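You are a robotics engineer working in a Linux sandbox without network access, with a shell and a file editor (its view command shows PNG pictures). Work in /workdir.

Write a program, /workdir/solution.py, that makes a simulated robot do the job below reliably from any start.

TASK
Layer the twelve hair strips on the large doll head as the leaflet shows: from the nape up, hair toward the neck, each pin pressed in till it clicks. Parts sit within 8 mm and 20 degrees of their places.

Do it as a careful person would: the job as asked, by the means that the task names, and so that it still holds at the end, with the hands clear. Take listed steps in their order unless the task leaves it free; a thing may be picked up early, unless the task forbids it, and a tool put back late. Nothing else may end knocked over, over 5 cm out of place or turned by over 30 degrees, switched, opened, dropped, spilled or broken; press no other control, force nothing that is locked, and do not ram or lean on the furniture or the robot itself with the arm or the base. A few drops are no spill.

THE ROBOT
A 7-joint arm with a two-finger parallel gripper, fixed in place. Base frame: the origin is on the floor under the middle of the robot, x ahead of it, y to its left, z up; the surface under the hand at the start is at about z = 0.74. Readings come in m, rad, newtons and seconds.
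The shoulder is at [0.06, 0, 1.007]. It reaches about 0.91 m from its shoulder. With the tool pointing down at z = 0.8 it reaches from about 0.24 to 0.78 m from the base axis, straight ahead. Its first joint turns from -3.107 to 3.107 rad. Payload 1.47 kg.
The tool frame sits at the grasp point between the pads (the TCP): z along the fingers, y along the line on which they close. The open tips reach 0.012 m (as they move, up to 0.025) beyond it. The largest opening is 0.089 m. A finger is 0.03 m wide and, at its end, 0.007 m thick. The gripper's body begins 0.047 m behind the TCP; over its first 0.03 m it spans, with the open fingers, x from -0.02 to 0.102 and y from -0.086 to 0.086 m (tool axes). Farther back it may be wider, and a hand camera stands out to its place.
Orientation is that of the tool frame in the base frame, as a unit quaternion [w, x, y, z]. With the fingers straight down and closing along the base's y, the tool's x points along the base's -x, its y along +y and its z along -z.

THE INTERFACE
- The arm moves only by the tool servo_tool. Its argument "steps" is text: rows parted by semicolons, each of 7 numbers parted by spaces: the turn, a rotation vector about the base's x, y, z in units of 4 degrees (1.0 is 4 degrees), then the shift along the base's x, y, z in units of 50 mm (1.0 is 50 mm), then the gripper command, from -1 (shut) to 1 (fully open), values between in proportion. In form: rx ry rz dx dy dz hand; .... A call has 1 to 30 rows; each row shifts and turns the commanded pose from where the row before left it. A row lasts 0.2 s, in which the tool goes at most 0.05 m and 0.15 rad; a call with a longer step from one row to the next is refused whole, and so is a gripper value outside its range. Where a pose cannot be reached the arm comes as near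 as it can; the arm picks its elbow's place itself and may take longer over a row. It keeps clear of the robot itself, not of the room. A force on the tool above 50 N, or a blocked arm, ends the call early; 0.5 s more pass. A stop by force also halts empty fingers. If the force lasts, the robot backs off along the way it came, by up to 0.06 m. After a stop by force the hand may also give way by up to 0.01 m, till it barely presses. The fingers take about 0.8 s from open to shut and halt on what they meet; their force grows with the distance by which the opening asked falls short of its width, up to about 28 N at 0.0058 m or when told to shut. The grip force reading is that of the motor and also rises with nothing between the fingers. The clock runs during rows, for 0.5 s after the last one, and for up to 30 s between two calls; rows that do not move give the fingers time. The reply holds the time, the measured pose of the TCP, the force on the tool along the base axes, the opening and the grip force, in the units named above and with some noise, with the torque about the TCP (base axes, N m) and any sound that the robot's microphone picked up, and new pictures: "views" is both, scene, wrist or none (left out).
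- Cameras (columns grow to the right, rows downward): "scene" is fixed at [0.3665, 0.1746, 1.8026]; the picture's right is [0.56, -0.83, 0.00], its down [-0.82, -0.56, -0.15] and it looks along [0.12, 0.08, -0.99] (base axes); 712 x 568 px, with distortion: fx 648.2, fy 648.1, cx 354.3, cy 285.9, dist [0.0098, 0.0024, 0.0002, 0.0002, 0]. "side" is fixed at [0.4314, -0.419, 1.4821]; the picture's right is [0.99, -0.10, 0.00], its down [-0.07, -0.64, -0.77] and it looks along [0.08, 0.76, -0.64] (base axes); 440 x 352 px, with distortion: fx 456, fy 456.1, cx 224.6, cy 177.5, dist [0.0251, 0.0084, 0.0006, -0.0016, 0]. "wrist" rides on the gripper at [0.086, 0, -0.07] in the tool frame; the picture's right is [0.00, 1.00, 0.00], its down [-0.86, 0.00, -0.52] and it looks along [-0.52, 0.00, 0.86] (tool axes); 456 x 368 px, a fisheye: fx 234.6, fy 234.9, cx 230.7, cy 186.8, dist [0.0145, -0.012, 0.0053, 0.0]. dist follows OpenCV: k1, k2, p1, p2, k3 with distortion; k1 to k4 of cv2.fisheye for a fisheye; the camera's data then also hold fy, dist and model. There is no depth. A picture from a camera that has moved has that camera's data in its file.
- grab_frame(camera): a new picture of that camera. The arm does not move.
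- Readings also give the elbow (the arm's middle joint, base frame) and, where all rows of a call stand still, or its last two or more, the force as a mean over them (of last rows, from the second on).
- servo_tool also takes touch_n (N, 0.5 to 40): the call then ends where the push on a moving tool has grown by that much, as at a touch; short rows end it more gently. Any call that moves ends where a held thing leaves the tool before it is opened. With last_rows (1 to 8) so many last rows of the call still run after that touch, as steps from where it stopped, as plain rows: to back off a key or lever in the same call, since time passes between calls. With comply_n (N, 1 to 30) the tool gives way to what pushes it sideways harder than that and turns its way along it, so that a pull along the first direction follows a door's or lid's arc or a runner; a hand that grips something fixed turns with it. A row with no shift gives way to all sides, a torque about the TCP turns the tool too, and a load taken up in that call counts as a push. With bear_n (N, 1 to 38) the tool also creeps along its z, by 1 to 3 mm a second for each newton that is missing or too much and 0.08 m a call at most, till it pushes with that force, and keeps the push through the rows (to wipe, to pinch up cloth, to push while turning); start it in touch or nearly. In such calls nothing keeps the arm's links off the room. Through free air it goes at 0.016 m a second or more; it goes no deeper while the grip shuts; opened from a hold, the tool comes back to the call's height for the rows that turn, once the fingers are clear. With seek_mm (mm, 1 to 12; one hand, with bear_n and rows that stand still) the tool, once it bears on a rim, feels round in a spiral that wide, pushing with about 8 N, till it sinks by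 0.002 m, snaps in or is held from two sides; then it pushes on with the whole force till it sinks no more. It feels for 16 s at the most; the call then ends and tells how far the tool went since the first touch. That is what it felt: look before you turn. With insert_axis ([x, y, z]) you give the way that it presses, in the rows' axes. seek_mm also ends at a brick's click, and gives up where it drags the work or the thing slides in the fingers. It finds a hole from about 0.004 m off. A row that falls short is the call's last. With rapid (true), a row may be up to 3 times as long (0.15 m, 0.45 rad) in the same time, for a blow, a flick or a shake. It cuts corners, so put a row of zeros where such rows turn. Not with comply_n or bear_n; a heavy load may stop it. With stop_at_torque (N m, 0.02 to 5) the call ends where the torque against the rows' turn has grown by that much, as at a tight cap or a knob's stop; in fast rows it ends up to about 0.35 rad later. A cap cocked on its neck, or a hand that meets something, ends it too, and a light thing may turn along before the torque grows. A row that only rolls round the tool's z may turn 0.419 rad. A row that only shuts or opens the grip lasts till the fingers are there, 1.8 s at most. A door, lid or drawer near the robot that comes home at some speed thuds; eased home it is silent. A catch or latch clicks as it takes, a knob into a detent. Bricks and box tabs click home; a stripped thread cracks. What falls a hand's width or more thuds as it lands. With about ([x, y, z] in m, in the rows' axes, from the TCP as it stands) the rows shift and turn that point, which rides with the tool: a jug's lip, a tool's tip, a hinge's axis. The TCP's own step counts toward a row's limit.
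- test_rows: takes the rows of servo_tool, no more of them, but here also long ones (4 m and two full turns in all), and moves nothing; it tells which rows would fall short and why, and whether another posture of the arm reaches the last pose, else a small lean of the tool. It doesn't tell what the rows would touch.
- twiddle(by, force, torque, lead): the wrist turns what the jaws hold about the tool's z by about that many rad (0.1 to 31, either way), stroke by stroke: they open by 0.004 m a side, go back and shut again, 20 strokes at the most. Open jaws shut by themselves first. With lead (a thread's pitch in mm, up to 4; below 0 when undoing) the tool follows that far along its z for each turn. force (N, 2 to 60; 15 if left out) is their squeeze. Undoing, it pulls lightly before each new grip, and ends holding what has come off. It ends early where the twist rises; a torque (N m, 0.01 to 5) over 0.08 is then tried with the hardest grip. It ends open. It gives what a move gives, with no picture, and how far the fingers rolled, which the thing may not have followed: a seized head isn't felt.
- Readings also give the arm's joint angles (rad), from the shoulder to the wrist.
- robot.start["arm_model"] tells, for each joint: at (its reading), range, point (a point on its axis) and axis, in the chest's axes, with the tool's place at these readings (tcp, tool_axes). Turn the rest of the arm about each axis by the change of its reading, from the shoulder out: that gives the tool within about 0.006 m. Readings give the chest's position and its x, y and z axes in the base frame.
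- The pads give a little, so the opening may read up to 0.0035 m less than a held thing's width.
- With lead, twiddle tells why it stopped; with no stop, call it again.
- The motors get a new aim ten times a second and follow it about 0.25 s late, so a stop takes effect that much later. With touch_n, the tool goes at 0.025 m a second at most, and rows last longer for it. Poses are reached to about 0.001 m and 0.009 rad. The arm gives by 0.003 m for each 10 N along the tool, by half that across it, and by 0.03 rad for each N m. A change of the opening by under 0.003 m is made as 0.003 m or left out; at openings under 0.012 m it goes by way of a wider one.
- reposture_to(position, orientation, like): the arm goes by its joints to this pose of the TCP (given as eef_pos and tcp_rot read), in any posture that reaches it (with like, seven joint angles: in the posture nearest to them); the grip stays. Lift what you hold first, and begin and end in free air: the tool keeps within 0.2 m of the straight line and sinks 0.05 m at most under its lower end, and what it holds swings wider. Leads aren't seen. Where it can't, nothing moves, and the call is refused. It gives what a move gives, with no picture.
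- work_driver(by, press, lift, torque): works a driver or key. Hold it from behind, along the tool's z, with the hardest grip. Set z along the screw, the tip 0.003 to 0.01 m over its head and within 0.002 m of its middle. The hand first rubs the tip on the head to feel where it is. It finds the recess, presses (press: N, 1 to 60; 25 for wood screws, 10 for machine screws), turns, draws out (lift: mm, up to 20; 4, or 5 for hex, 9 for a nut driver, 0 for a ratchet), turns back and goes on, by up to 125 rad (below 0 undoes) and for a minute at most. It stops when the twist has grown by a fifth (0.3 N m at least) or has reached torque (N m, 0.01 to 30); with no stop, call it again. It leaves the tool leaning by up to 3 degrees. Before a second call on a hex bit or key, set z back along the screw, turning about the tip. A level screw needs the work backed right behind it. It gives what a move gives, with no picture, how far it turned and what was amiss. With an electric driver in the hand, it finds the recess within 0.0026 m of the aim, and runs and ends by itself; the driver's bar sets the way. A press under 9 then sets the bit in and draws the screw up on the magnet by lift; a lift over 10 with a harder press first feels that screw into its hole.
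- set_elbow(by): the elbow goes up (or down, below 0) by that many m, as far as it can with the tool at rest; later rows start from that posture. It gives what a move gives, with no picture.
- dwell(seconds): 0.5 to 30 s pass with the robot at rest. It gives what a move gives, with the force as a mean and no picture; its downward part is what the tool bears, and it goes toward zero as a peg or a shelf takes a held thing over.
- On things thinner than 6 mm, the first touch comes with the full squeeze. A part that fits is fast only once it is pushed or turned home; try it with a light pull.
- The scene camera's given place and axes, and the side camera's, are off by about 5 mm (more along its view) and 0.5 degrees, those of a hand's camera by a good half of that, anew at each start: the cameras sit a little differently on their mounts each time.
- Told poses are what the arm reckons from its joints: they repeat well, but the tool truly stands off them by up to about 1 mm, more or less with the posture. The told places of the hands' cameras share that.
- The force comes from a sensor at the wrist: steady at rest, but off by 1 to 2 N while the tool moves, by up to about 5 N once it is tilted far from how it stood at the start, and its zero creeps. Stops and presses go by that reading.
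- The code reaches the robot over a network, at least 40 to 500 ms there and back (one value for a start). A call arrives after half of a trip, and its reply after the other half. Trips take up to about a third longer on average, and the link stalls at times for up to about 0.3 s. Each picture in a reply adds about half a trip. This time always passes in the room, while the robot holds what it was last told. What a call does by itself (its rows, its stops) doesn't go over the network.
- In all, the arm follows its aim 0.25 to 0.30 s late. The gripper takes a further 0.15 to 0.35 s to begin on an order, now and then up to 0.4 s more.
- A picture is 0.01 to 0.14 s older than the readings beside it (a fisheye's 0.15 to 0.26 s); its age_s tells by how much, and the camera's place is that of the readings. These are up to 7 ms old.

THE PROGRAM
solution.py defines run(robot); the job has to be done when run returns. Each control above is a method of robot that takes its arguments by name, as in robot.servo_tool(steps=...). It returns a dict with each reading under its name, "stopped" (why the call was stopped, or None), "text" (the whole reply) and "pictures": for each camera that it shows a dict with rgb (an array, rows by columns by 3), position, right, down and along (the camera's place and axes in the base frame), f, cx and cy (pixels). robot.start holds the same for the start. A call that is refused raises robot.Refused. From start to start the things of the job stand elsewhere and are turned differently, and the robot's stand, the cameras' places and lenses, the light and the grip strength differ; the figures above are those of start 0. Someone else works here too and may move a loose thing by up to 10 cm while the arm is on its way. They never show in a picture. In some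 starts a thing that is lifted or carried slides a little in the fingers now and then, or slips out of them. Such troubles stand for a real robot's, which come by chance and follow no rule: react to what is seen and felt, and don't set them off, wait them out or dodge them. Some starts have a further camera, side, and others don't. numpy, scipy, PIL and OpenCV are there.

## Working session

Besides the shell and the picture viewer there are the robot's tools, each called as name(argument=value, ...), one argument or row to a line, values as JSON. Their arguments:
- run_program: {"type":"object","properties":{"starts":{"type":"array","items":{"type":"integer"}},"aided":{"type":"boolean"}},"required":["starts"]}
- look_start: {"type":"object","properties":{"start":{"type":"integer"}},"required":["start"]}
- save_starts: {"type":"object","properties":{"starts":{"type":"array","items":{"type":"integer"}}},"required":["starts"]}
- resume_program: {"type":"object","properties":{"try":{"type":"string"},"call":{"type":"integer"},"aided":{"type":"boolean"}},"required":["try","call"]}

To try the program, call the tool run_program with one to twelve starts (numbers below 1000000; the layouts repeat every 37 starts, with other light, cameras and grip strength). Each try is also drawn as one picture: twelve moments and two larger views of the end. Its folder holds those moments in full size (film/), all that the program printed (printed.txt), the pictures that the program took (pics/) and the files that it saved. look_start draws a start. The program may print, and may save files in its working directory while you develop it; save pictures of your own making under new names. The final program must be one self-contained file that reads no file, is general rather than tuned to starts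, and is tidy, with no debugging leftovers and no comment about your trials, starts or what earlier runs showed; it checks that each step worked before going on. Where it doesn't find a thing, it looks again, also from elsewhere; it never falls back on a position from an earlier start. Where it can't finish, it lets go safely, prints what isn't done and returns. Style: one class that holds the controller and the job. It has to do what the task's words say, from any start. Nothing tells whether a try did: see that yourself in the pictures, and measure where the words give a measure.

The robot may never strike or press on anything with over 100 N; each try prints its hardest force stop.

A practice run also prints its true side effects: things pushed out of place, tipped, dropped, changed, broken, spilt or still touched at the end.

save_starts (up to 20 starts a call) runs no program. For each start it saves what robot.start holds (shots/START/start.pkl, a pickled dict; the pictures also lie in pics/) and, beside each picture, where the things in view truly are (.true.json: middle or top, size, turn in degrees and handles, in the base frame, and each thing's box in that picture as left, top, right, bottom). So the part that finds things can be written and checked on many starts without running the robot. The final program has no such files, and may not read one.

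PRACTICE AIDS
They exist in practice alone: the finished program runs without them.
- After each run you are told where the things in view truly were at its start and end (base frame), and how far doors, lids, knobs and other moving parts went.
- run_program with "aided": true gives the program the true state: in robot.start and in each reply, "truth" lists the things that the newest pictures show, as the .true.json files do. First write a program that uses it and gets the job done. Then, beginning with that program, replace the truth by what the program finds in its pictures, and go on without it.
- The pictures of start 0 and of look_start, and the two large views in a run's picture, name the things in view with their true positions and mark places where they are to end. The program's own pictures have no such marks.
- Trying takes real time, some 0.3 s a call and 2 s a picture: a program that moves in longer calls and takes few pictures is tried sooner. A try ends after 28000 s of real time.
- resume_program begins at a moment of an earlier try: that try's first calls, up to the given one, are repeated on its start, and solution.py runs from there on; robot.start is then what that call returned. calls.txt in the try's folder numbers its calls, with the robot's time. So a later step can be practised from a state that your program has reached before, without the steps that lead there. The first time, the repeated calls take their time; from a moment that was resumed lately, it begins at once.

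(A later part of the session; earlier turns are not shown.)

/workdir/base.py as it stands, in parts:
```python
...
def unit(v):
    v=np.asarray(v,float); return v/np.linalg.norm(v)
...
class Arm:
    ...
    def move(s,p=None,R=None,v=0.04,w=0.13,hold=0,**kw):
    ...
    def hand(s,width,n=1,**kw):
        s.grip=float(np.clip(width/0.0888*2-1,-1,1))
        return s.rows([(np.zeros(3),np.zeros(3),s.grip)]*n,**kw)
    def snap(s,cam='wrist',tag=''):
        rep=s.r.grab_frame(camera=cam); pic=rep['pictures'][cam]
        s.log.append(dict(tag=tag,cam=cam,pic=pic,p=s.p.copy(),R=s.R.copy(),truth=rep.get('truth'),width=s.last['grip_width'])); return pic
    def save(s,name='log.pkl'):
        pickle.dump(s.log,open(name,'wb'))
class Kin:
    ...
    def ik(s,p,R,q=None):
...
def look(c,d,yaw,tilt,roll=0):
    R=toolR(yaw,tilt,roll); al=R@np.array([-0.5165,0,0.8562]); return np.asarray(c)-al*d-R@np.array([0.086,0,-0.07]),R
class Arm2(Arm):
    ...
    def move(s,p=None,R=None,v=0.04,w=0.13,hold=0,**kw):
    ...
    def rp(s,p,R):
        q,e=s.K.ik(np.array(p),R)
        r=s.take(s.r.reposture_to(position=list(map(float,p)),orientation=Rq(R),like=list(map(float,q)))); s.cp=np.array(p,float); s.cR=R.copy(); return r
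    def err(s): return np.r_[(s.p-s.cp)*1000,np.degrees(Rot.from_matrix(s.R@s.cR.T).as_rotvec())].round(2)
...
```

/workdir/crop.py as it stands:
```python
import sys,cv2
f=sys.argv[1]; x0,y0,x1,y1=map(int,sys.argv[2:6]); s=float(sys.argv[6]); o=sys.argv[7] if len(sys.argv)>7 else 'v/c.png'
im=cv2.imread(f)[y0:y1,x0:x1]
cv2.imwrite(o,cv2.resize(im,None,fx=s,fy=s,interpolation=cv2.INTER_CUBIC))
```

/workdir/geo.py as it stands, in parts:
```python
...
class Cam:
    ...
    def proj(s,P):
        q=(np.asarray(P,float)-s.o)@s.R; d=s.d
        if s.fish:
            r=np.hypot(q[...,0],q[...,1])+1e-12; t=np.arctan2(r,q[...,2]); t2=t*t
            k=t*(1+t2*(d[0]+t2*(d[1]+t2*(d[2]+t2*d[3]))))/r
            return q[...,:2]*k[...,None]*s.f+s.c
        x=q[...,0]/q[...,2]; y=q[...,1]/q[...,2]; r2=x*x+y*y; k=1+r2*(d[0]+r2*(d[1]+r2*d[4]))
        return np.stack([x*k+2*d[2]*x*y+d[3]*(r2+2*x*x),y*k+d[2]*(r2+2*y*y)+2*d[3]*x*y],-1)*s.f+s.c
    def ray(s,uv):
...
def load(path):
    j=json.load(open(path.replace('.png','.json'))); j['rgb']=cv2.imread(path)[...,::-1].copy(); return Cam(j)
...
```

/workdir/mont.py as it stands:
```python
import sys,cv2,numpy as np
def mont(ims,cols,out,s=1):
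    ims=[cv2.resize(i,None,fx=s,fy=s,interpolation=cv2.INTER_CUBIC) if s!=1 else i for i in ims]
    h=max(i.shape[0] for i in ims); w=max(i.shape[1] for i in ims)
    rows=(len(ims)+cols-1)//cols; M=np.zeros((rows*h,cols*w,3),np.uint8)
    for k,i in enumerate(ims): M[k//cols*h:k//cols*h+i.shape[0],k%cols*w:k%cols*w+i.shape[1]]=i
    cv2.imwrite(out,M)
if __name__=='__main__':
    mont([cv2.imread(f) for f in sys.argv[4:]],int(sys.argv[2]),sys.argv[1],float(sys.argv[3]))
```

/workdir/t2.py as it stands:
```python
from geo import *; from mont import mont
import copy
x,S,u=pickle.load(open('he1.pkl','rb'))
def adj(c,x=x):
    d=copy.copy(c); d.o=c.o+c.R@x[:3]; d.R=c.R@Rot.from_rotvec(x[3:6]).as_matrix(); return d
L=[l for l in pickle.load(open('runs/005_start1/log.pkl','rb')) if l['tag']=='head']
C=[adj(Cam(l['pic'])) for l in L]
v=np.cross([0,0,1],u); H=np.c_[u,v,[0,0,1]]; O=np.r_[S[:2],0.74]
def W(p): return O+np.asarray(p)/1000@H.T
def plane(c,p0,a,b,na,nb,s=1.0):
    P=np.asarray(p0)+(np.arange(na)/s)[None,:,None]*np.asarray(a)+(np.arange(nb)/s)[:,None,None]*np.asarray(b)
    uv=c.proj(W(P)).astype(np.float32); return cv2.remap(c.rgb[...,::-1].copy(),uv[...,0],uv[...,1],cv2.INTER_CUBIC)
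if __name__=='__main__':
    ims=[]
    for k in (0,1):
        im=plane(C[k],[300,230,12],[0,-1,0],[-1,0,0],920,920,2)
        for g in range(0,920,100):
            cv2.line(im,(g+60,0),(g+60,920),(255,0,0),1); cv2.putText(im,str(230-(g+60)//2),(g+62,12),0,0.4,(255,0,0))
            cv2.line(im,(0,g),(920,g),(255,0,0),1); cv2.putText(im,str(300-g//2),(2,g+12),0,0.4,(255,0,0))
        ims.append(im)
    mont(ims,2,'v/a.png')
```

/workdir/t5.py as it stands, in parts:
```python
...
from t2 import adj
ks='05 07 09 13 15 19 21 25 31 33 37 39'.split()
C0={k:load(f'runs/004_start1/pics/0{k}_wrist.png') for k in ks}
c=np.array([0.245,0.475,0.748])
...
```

View /workdir/v/a.png

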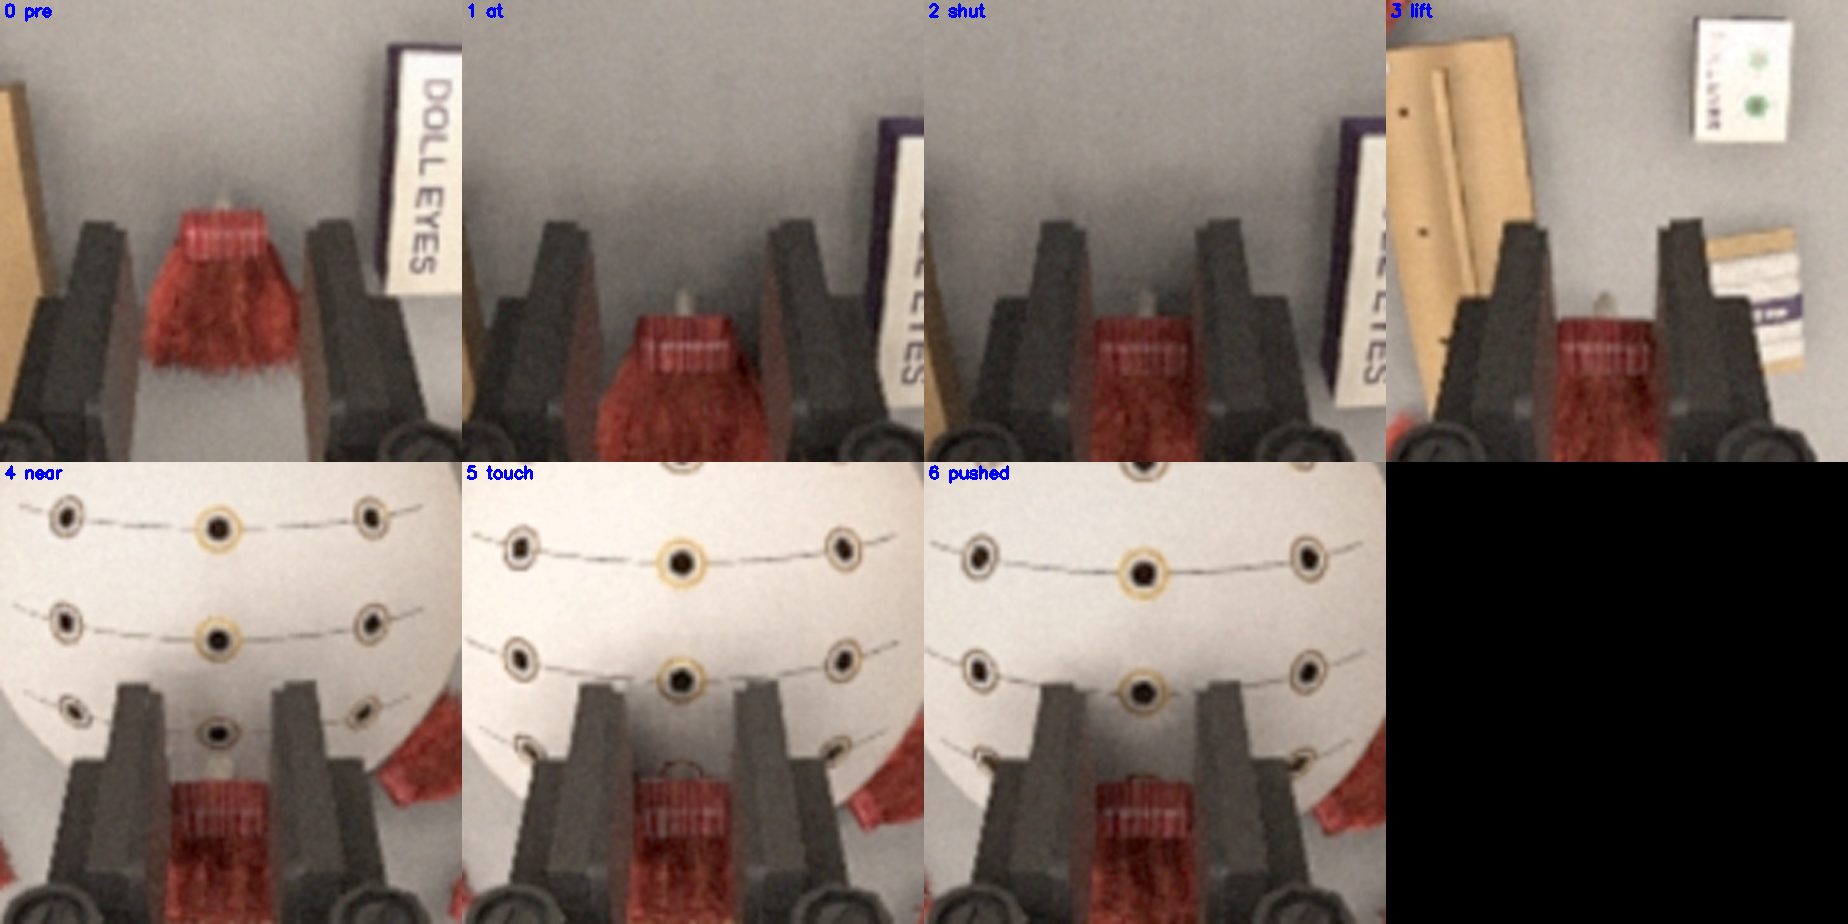

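```bash
cd /workdir && cat > body.py <<'E'
def run(robot):
    st=dict(robot.start); print(st.keys())
    st0=pickle.load(open('/workdir/shots/1/start.pkl','rb'))
    if 'eef_pos' not in st: st.update(robot.dwell(seconds=0.5))
    st.setdefault('arm_model',st0['arm_model']); robot.start=st
    a=Arm2(robot); a.grip=-1
    def say(t,r): print(t,r['stopped'],a.err(),'w',r['grip_width'],r['grip_force'],'F',r['wrist_force'],r.get('mean force'),r.get('heard'))
    say('relax',a.move(a.cp,hold=2))
    say('open',a.hand(0.026)); a.snap(tag='open')
    say('back',a.move(a.cp-a.cR[:,2]*0.03,v=0.01,hold=1)); a.snap(tag='back')
    a.move(a.cp+[0,0,0.1]); a.hand(0.0888)
    def view(c,d,yaw,tilt,roll=0,tag='',zs=1.05):
        p,R=look(c,d,yaw,tilt,roll); q,e=a.K.ik(p,R)
        if e>1e-3: print('no ik',tag,yaw,tilt); return
        top=np.r_[p[:2],max(zs,p[2])]
        if a.K.ik(top,R)[1]>1e-3: top=top-0.1*unit([p[0],p[1],0])
        try: a.rp(top,R)
        except robot.Refused as x: print('refused',tag,yaw,tilt,x); return
        r=a.move(p,R,hold=1); say(tag,r); a.snap(tag=f'{tag} {yaw} {tilt}'); a.move(top)
    c=np.array([0.401,0.327,0.882])
    for yaw,tilt,d in [(135,-55,0.13),(-45,-55,0.13),(135,-30,0.135),(-45,-30,0.135),(100,-30,0.135),(-10,-30,0.135),(170,-30,0.135),(-80,-30,0.135),(45,0,0.14),(45,50,0.14),(200,0,0.14)]:
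        view(c,d,yaw,tilt,tag='seated')
    a.save()
    for c in ([0.68,0.46,0.82],[0.59,0.56,0.82],[0.49,0.65,0.82]):
        view(c,0.17,215,-5,tag='leaflet',zs=1.0)
    for c in ([0.449,0.501,0.748],[0.65,0.321,0.75],[0.483,0.571,0.751],[0.329,0.537,0.744]):
        for yaw,tilt in [(45,31),(45,55),(135,15),(-45,15),(0,31),(90,31)]:
            view(c,0.19,yaw,tilt,tag='s%d'%(c[0]*1000),zs=1.0)
    a.save()
E
cat base.py body.py > solution.py; python3 - <<'E'
from t2 import *
from base import *
for c in ([0.68,0.46,0.82],[0.59,0.56,0.82],[0.49,0.65,0.82]):
    p,R=look(c,0.17,215,-5); print((np.array(c)-O)@H,(p-O)@H,(p+R@[0,0,0.015]-O)@H)
for c in ([0.449,0.501,0.748],[0.65,0.321,0.75],[0.483,0.571,0.751],[0.329,0.537,0.744]):
    for yaw,tilt in [(45,31),(45,55),(135,15),(-45,15),(0,31),(90,31)]:
        p,R=look(c,0.19,yaw,tilt); pts=np.array([[x,y,z] for x,y0,z in [(0.015,0.052,0.012),(-0.015,0.052,0.012),(-0.02,0.086,-0.047),(0.1,0.02,-0.05),(-0.04,0.05,-0.12),(-0.04,0.0,-0.15),(-0.02,0,-0.047)] for y in (-y0,y0)])@R.T+p
        print(c,yaw,tilt,(np.linalg.norm(pts-S[:3],axis=1)-0.065).min().round(3),((pts-O)@H)[:,0].max().round(3))
# leaflet corners
c1=load('shots/1/pics/000_scene.png'); c2=load('shots/1/pics/000_side.png')
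E
python3 crop.py shots/1/pics/000_side.png 0 0 440 352 3 v/a.png
```

```text
[ 0.2453 -0.1071  0.08  ] [ 0.237  -0.1055  0.1551] [ 0.2383 -0.1058  0.1402]
[0.2542 0.0271 0.08  ] [0.246  0.0287 0.1551] [0.2473 0.0284 0.1402]
[0.249  0.1616 0.08  ] [0.2408 0.1631 0.1551] [0.2421 0.1629 0.1402]
[0.449, 0.501, 0.748] 45 31 -0.014 0.137
[0.449, 0.501, 0.748] 45 55 -0.057 0.064
[0.449, 0.501, 0.748] 135 15 0.011 0.199
[0.449, 0.501, 0.748] -45 15 0.038 0.2
[0.449, 0.501, 0.748] 0 31 0.025 0.144
[0.449, 0.501, 0.748] 90 31 0.011 0.144
[0.65, 0.321, 0.75] 45 31 0.049 0.148
[0.65, 0.321, 0.75] 45 55 0.03 0.075
[0.65, 0.321, 0.75] 135 15 0.113 0.21
[0.65, 0.321, 0.75] -45 15 0.089 0.211
[0.65, 0.321, 0.75] 0 31 0.06 0.155
[0.65, 0.321, 0.75] 90 31 0.11 0.155
[0.483, 0.571, 0.751] 45 31 0.053 0.21
[0.483, 0.571, 0.751] 45 55 0.004 0.138
[0.483, 0.571, 0.751] 135 15 0.07 0.273
[0.483, 0.571, 0.751] -45 15 0.108 0.274
[0.483, 0.571, 0.751] 0 31 0.07 0.218
[0.483, 0.571, 0.751] 90 31 0.057 0.218
[0.329, 0.537, 0.744] 45 31 0.056 0.079
[0.329, 0.537, 0.744] 45 55 0.066 0.006
[0.329, 0.537, 0.744] 135 15 0.1 0.141
[0.329, 0.537, 0.744] -45 15 0.092 0.142
[0.329, 0.537, 0.744] 0 31 0.11 0.086
[0.329, 0.537, 0.744] 90 31 0.041 0.086
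```

View /workdir/v/a.png

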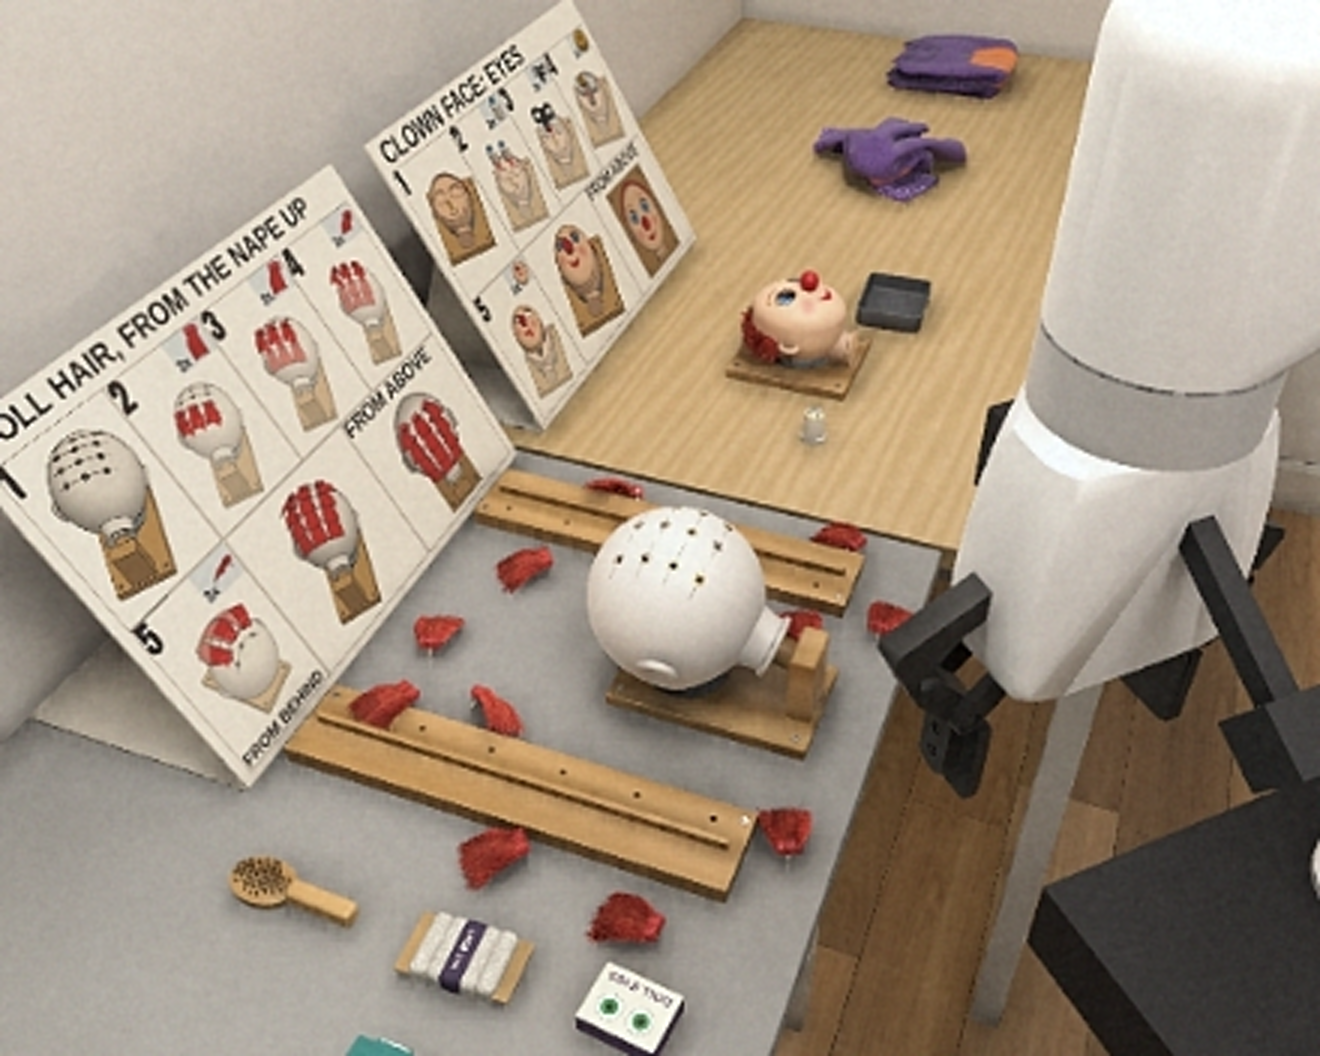

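```bash
cd /workdir && cat > t6.py <<'E'
from t2 import *
import sys
def box(x0,x1,y0,y1,z0,z1):
    V=[(x,y,z) for x in (x0,x1) for y in (y0,y1) for z in (z0,z1)]
    return [(V[i],V[j]) for i in range(8) for j in range(i) if bin(i^j).count('1')==1]
E=[]
for s in (-1,1):
    E+=box(-102,233,s*109,s*177,0,13)+box(-96,227,s*143,s*147,13,19)
E+=box(-112,50,-44,44,0,10)+box(-108,-92,-19,19,10,68)
E+=[((240,y,0),(434,y,266)) for y in (-205,205)]+[((240,-205,0),(240,205,0)),((-155,-215,0),(-155,400,0)),((-155,-215,0),(400,-215,0))]
ax=np.array([np.cos(np.radians(18)),0,np.sin(np.radians(18))]); upv=np.array([-ax[2],0,ax[0]])
for d,r in ((-78,23),):
    P=[np.array([0,0,86])+ax*d+r*(np.cos(a)*upv+np.sin(a)*np.array([0,1,0])) for a in np.linspace(0,2*np.pi,20)]; E+=list(zip(P[:-1],P[1:]))
def draw(c,s=2.2):
    im=cv2.resize(c.rgb[...,::-1],None,fx=s,fy=s,interpolation=cv2.INTER_CUBIC)
    for a,b in E:
        uv=(c.proj(W(np.linspace(a,b,20)))+0.5)*s-0.5; cv2.polylines(im,[np.round(uv*16).astype(np.int32)],False,(255,0,0),1,cv2.LINE_AA,4)
    w=S[:3]-c.o; d=np.linalg.norm(w); w/=d; e1=np.cross(w,[1,0,0]); e1/=np.linalg.norm(e1); e2=np.cross(w,e1); t=np.arcsin(0.065/d)
    a=np.linspace(0,2*np.pi,60)[:,None]; uv=(c.proj(c.o+w*np.cos(t)+np.sin(t)*(np.cos(a)*e1+np.sin(a)*e2))+0.5)*s-0.5; cv2.polylines(im,[np.round(uv*16).astype(np.int32)],False,(0,200,0),1,cv2.LINE_AA,4)
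    return im
if __name__=='__main__':
    mont([draw(c,2.05) for c in (C[2],C[9],adj(load('runs/004_start1/pics/044_wrist.png')),adj(load('runs/004_start1/pics/009_wrist.png')))],2,'v/a.png')
E
python3 t6.py
```

```text
(no output)
```

View /workdir/v/a.png

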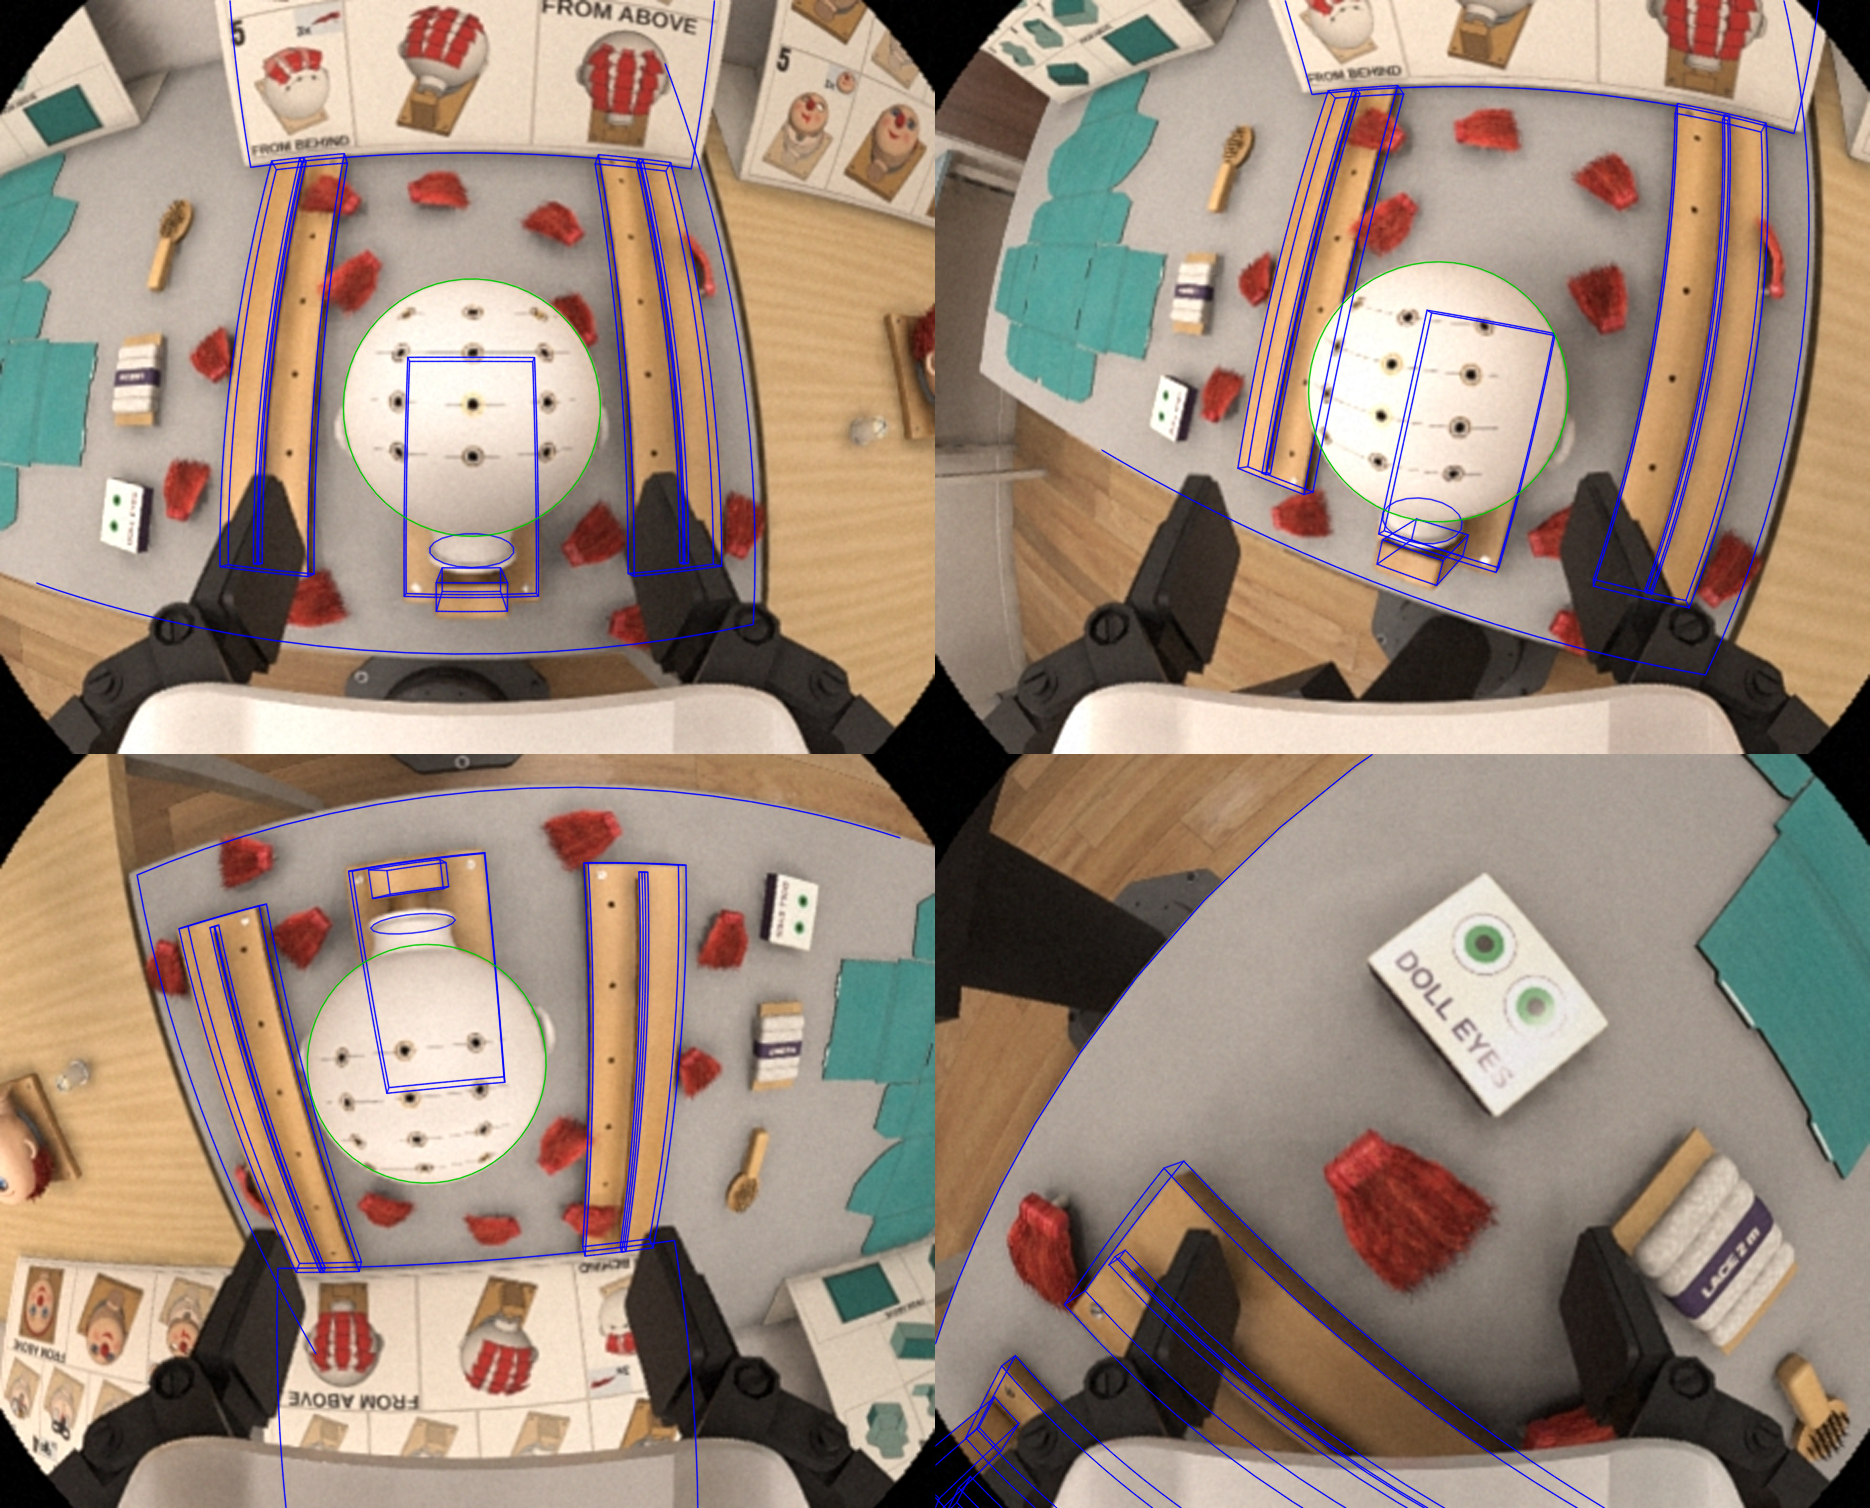

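```bash
cd /workdir && cat > t7.py <<'E'
from t2 import *
def ony(c,uv,y,ax=1):
    o=(c.o-O)@H*1000; d=c.ray(np.array(uv,float))@H; return o+d*(y-o[ax])/d[ax]
c=load('shots/1/pics/000_side.png')
for uv,y in [((331,166),-205),((518,455),-205),((245,787),205),((32,720),205)]: print(ony(c,np.array(uv)/3-0.33,y))
print('back',ony(c,np.array((32,720))/3,0,2), ony(c,np.array((245,787))/3,0,2),ony(c,np.array((518,455))/3,0,2))
for uv in [(605,690),(807,750),(838,668)]: print('base',ony(c,np.array(uv)/3,8,2))
print('cam',[ony(C[2],np.array(uv)/2.05,y) for uv,y in [((217,2),205),((727,2),-205)]])
ims=[]
for k in '13 19 25 31'.split():
    cc=adj(load(f'runs/004_start1/pics/0{k}_wrist.png'))
    im=plane(cc,[-130,177,35],[1,0,0],[0,0,-1],900,240,6); 
    for z in range(0,31,5): cv2.line(im,(0,(35-z)*6),(900,(35-z)*6),(255,0,0),1)
    for xx in range(-120,20,10): cv2.line(im,((xx+130)*6,0),((xx+130)*6,20 if xx!=-100 else 240),(255,0,0),1)
    ims.append(im)
    im=plane(cc,[-130,147,35],[1,0,0],[0,0,-1],900,240,6); 
    for z in range(0,31,5): cv2.line(im,(0,(35-z)*6),(900,(35-z)*6),(255,0,0),1)
    ims.append(im)
for k in '13 15 19 21'.split():
    cc=adj(load(f'runs/004_start1/pics/0{k}_wrist.png'))
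    im=plane(cc,[-60,200,12],[0,-1,0],[-1,0,0],660,300,6)
    for y in range(100,200,10): cv2.line(im,((200-y)*6,0),((200-y)*6,300),(255,0,0),1); cv2.putText(im,str(y),((200-y)*6,12),0,0.4,(255,0,0))
    for xx in (-70,-80,-90,-100): cv2.line(im,(0,(-60-xx)*6),(660,(-60-xx)*6),(255,0,0),1)
    ims.append(im)
mont(ims,2,'v/a.png')
E
python3 t7.py
```

```text
[ 375.2338 -205.      271.3037]
[ 228.5984 -205.       13.8709]
[242.639  205.       7.4821]
[424.5589 205.       7.3512]
back [430.0007 201.0465   0.    ] [246.4966 200.9373   0.    ] [ 236.1745 -220.4775    0.    ]
base [41.0142 35.1753  8.    ]
base [-117.8242   38.9834    8.    ]
base [-118.1147  -47.8291    8.    ]
cam [array([313.8388, 205.    , 140.6432]), array([ 313.116 , -205.    ,  144.3807])]
```

View /workdir/v/a.png

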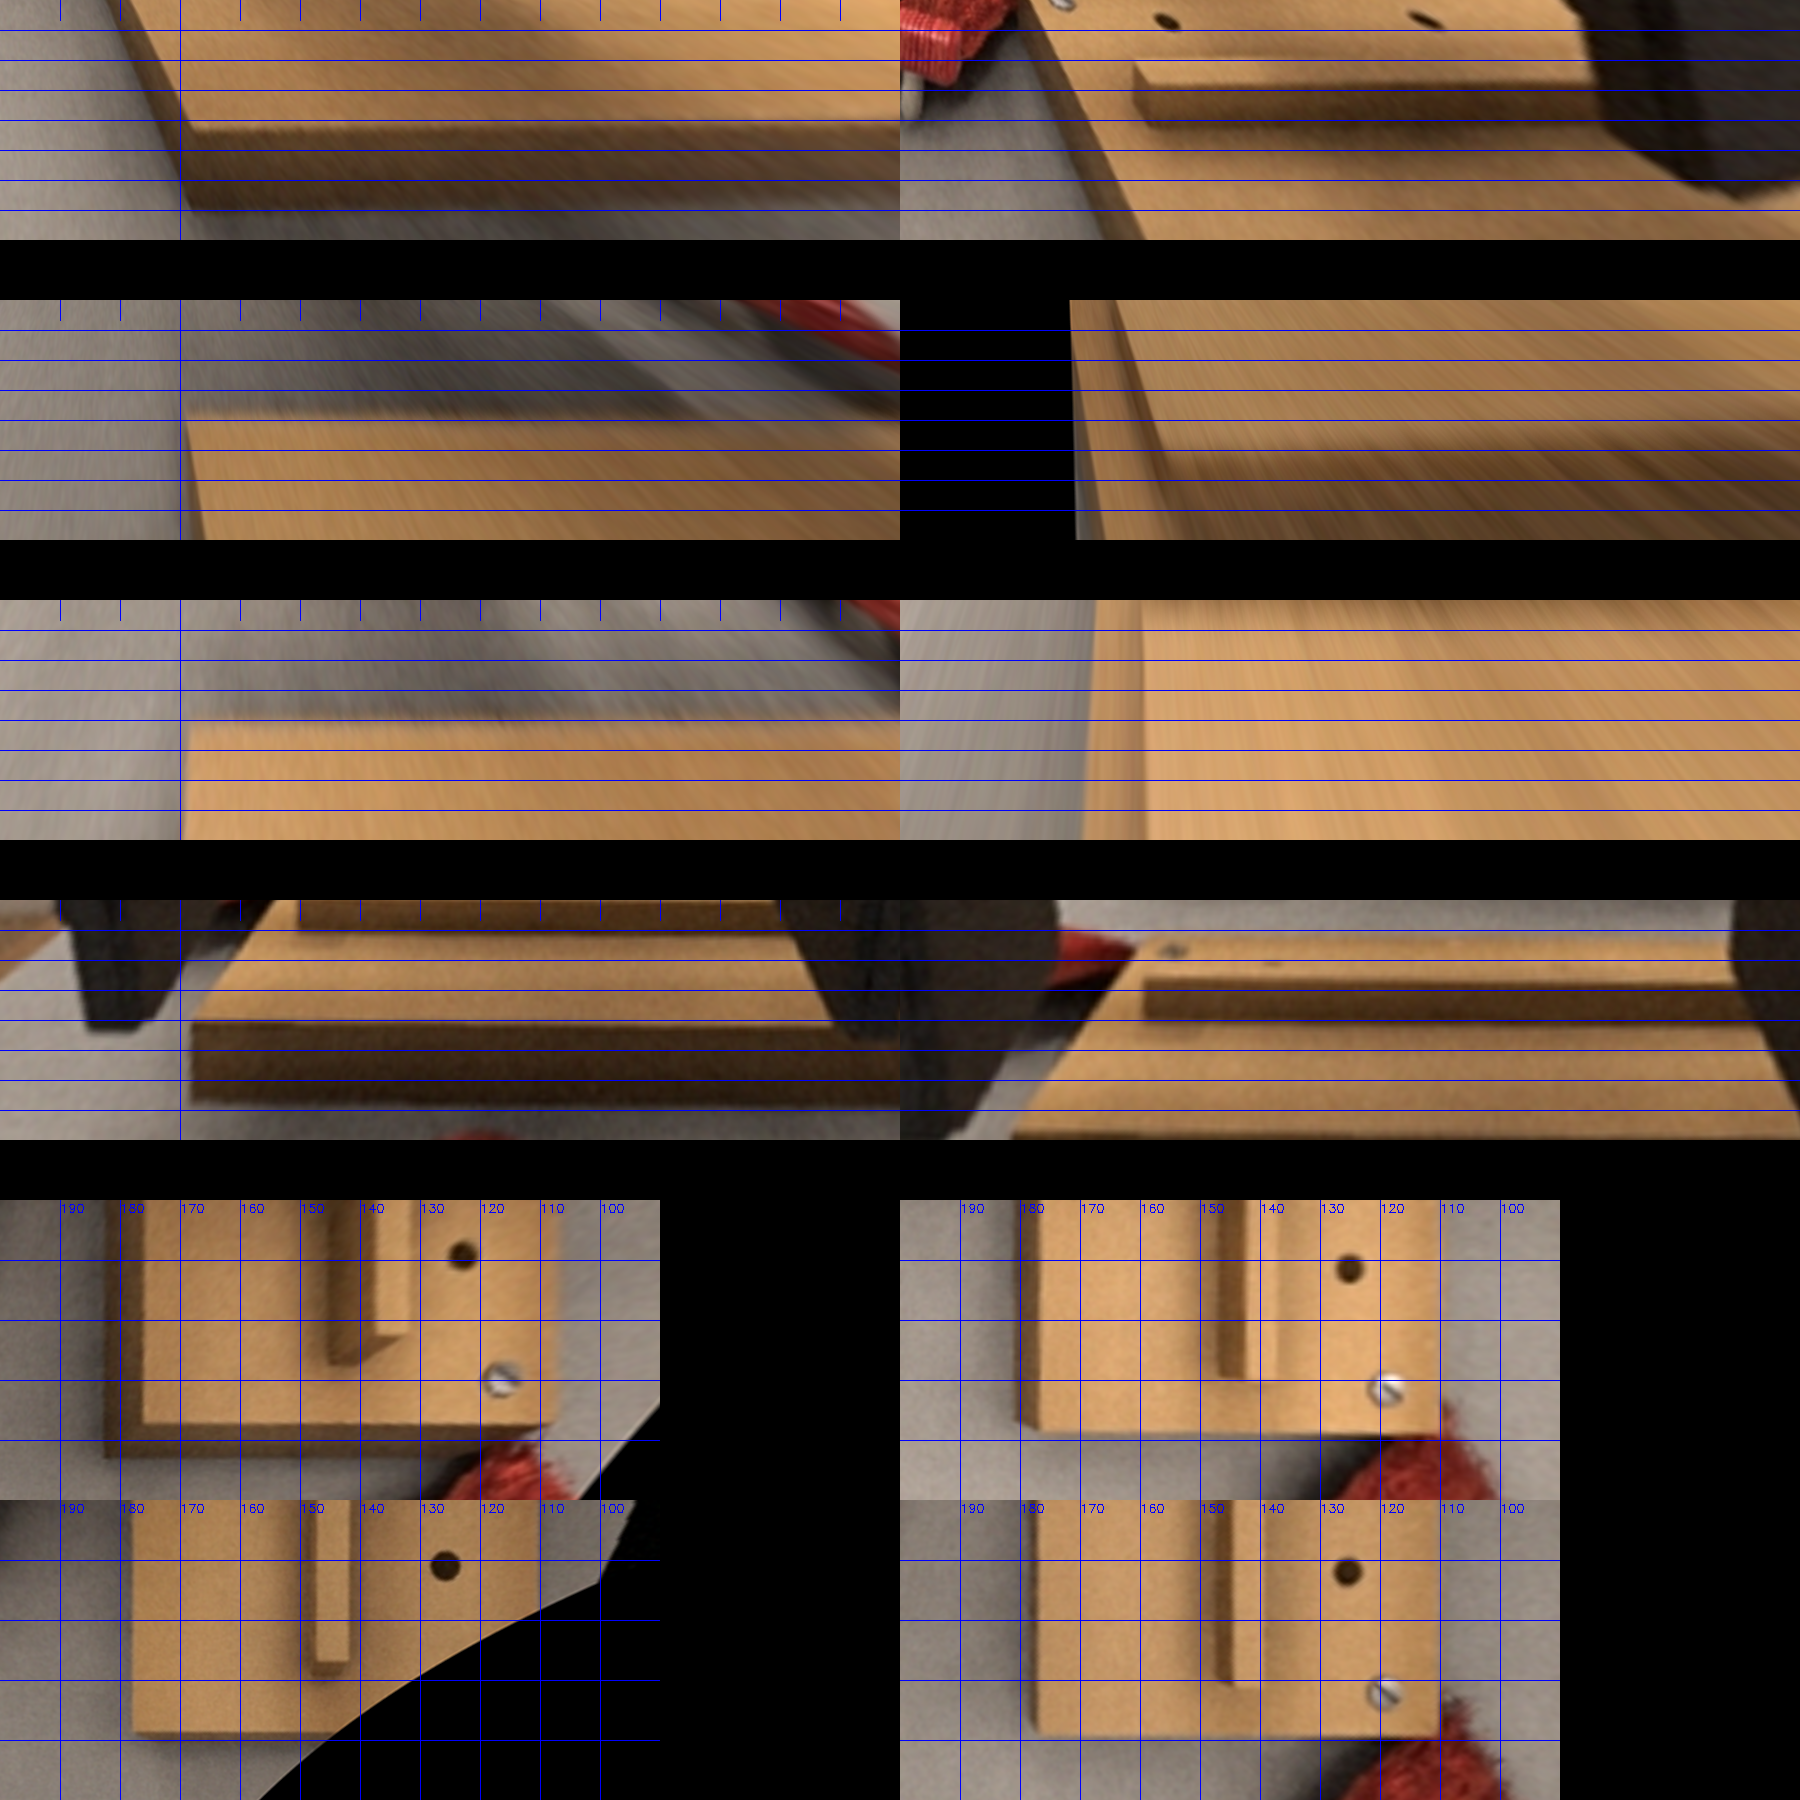

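```bash
cd /workdir && python3 - <<'E'
import json,glob,pickle,numpy as np,collections
Hd=pickle.load(open('heads.pkl','rb')); D=collections.defaultdict(list)
for i in range(37):
    b=Hd[i]; a=np.radians(round(b[1]/45)*45); H=np.array([[np.cos(a),-np.sin(a)],[np.sin(a),np.cos(a)]]); S={}
    for f in glob.glob(f'shots/{i}/pics/*.true.json'):
        for t in json.load(open(f))['things']: S[t['name'],tuple(t['centre'])]=t
    for (n,c),t in S.items(): D[n].append(np.r_[(np.array(c[:2])-b[2:4])@H*1000,c[2]*1000,(t.get('yaw',0)-np.degrees(a)+180)%360-180,np.array(t.get('size',[0,0,0]))*1000])
np.set_printoptions(precision=0,suppress=True,linewidth=200)
for n,v in D.items(): v=np.array(v); print(n,len(v),v.min(0),v.max(0))
v=np.array(D['pinned hair strip']); r=np.hypot(v[:,0],v[:,1]); print(np.sort(r)[:40])
import cv2
im=np.full((900,1100,3),255,np.uint8); P=lambda x,y:(int(550-2*y),int(520-2*x))
cv2.circle(im,P(0,0),130,(0,0,0)); cv2.rectangle(im,P(-101,109),P(235,177),(0,0,0)); cv2.rectangle(im,P(-101,-109),P(235,-177),(0,0,0)); cv2.rectangle(im,P(-114,-44),P(45,44),(0,0,0))
for x,y,z,yaw,*_ in v:
    a=np.radians(yaw-90); d=np.array([np.cos(a),np.sin(a)])*19
    col=(0,0,255) if z==744 else (255,0,0) if z in (750,751,756) else (0,150,0)
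    cv2.line(im,P(x-d[0],y-d[1]),P(x+d[0],y+d[1]),col,1); cv2.circle(im,P(x-d[0],y-d[1]),3,col,-1)
cv2.imwrite('v/a.png',im)
E
python3 crop.py shots/9/pics/000_scene.png 480 130 712 400 3 v/b1.png; python3 crop.py shots/0/pics/000_side.png 0 0 200 200 4 v/b2.png; python3 crop.py runs/006_start1/film/11_44s.png 100 100 400 400 2.7 v/b3.png;  python3 mont.py v/b.png 3 0.75 v/b1.png v/b2.png v/b3.png
```

```text
pinned hair strip 444 [-152. -229.  740. -180.   28.   46.   21.] [218. 233. 756. 179.  28.  46.  21.]
doll eye box 15 [-86. 259. 748.  -6.  52.  40.  16.] [-62. 282. 748.  -6.  52.  40.  16.]
lace card 12 [ 26. 261. 748.   3.  76.  44.  16.] [ 48. 284. 748.   3.  76.  44.  16.]
teal mailer right inner wall 11 [  7. 361. 741. -90.   0.   0.   0.] [ 28. 383. 741.   0.   0.   0.   0.]
teal mailer right wall top 5 [ 13. 402. 741. -90.   0.   0.   0.] [ 23. 421. 741. -45.   0.   0.   0.]
teal mailer right front ear 6 [-90. 455. 741. -45.   0.   0.   0.] [-74. 473. 741. -45.   0.   0.   0.]
doll hairbrush 3 [160. 259. 748.  -2.  94.  34.  16.] [174. 279. 748.  -2.  94.  34.  16.]
cracked eye 6 [ -14. -344.  757.  -90.   24.   24.   35.] [  -7. -324.  757.  -90.   24.   24.   35.]
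face plate 3 [  44. -469.  818.  -90.   84.   94.   52.] [  47. -448.  818.  -90.   84.   94.   52.]
blue eye 2 [  54. -479.  804.  -90.   24.   24.   35.] [  54. -443.  804.  -90.   24.   24.   35.]
teal mailer right outer wall 2 [ 13. 443. 741. -45.   0.   0.   0.] [ 23. 461. 741. -45.   0.   0.   0.]
teal mailer front wall 1 [-75. 577. 741. -45.   0.   0.   0.] [-75. 577. 741. -45.   0.   0.   0.]
[80. 80. 82. 82. 85. 85. 87. 87. 87. 88. 88. 88. 89. 89. 90. 91. 92. 92. 92. 92. 92. 93. 93. 95. 95. 95. 95. 95. 95. 96. 97. 97. 97. 98. 98. 98. 99. 99. 99. 99.]
```

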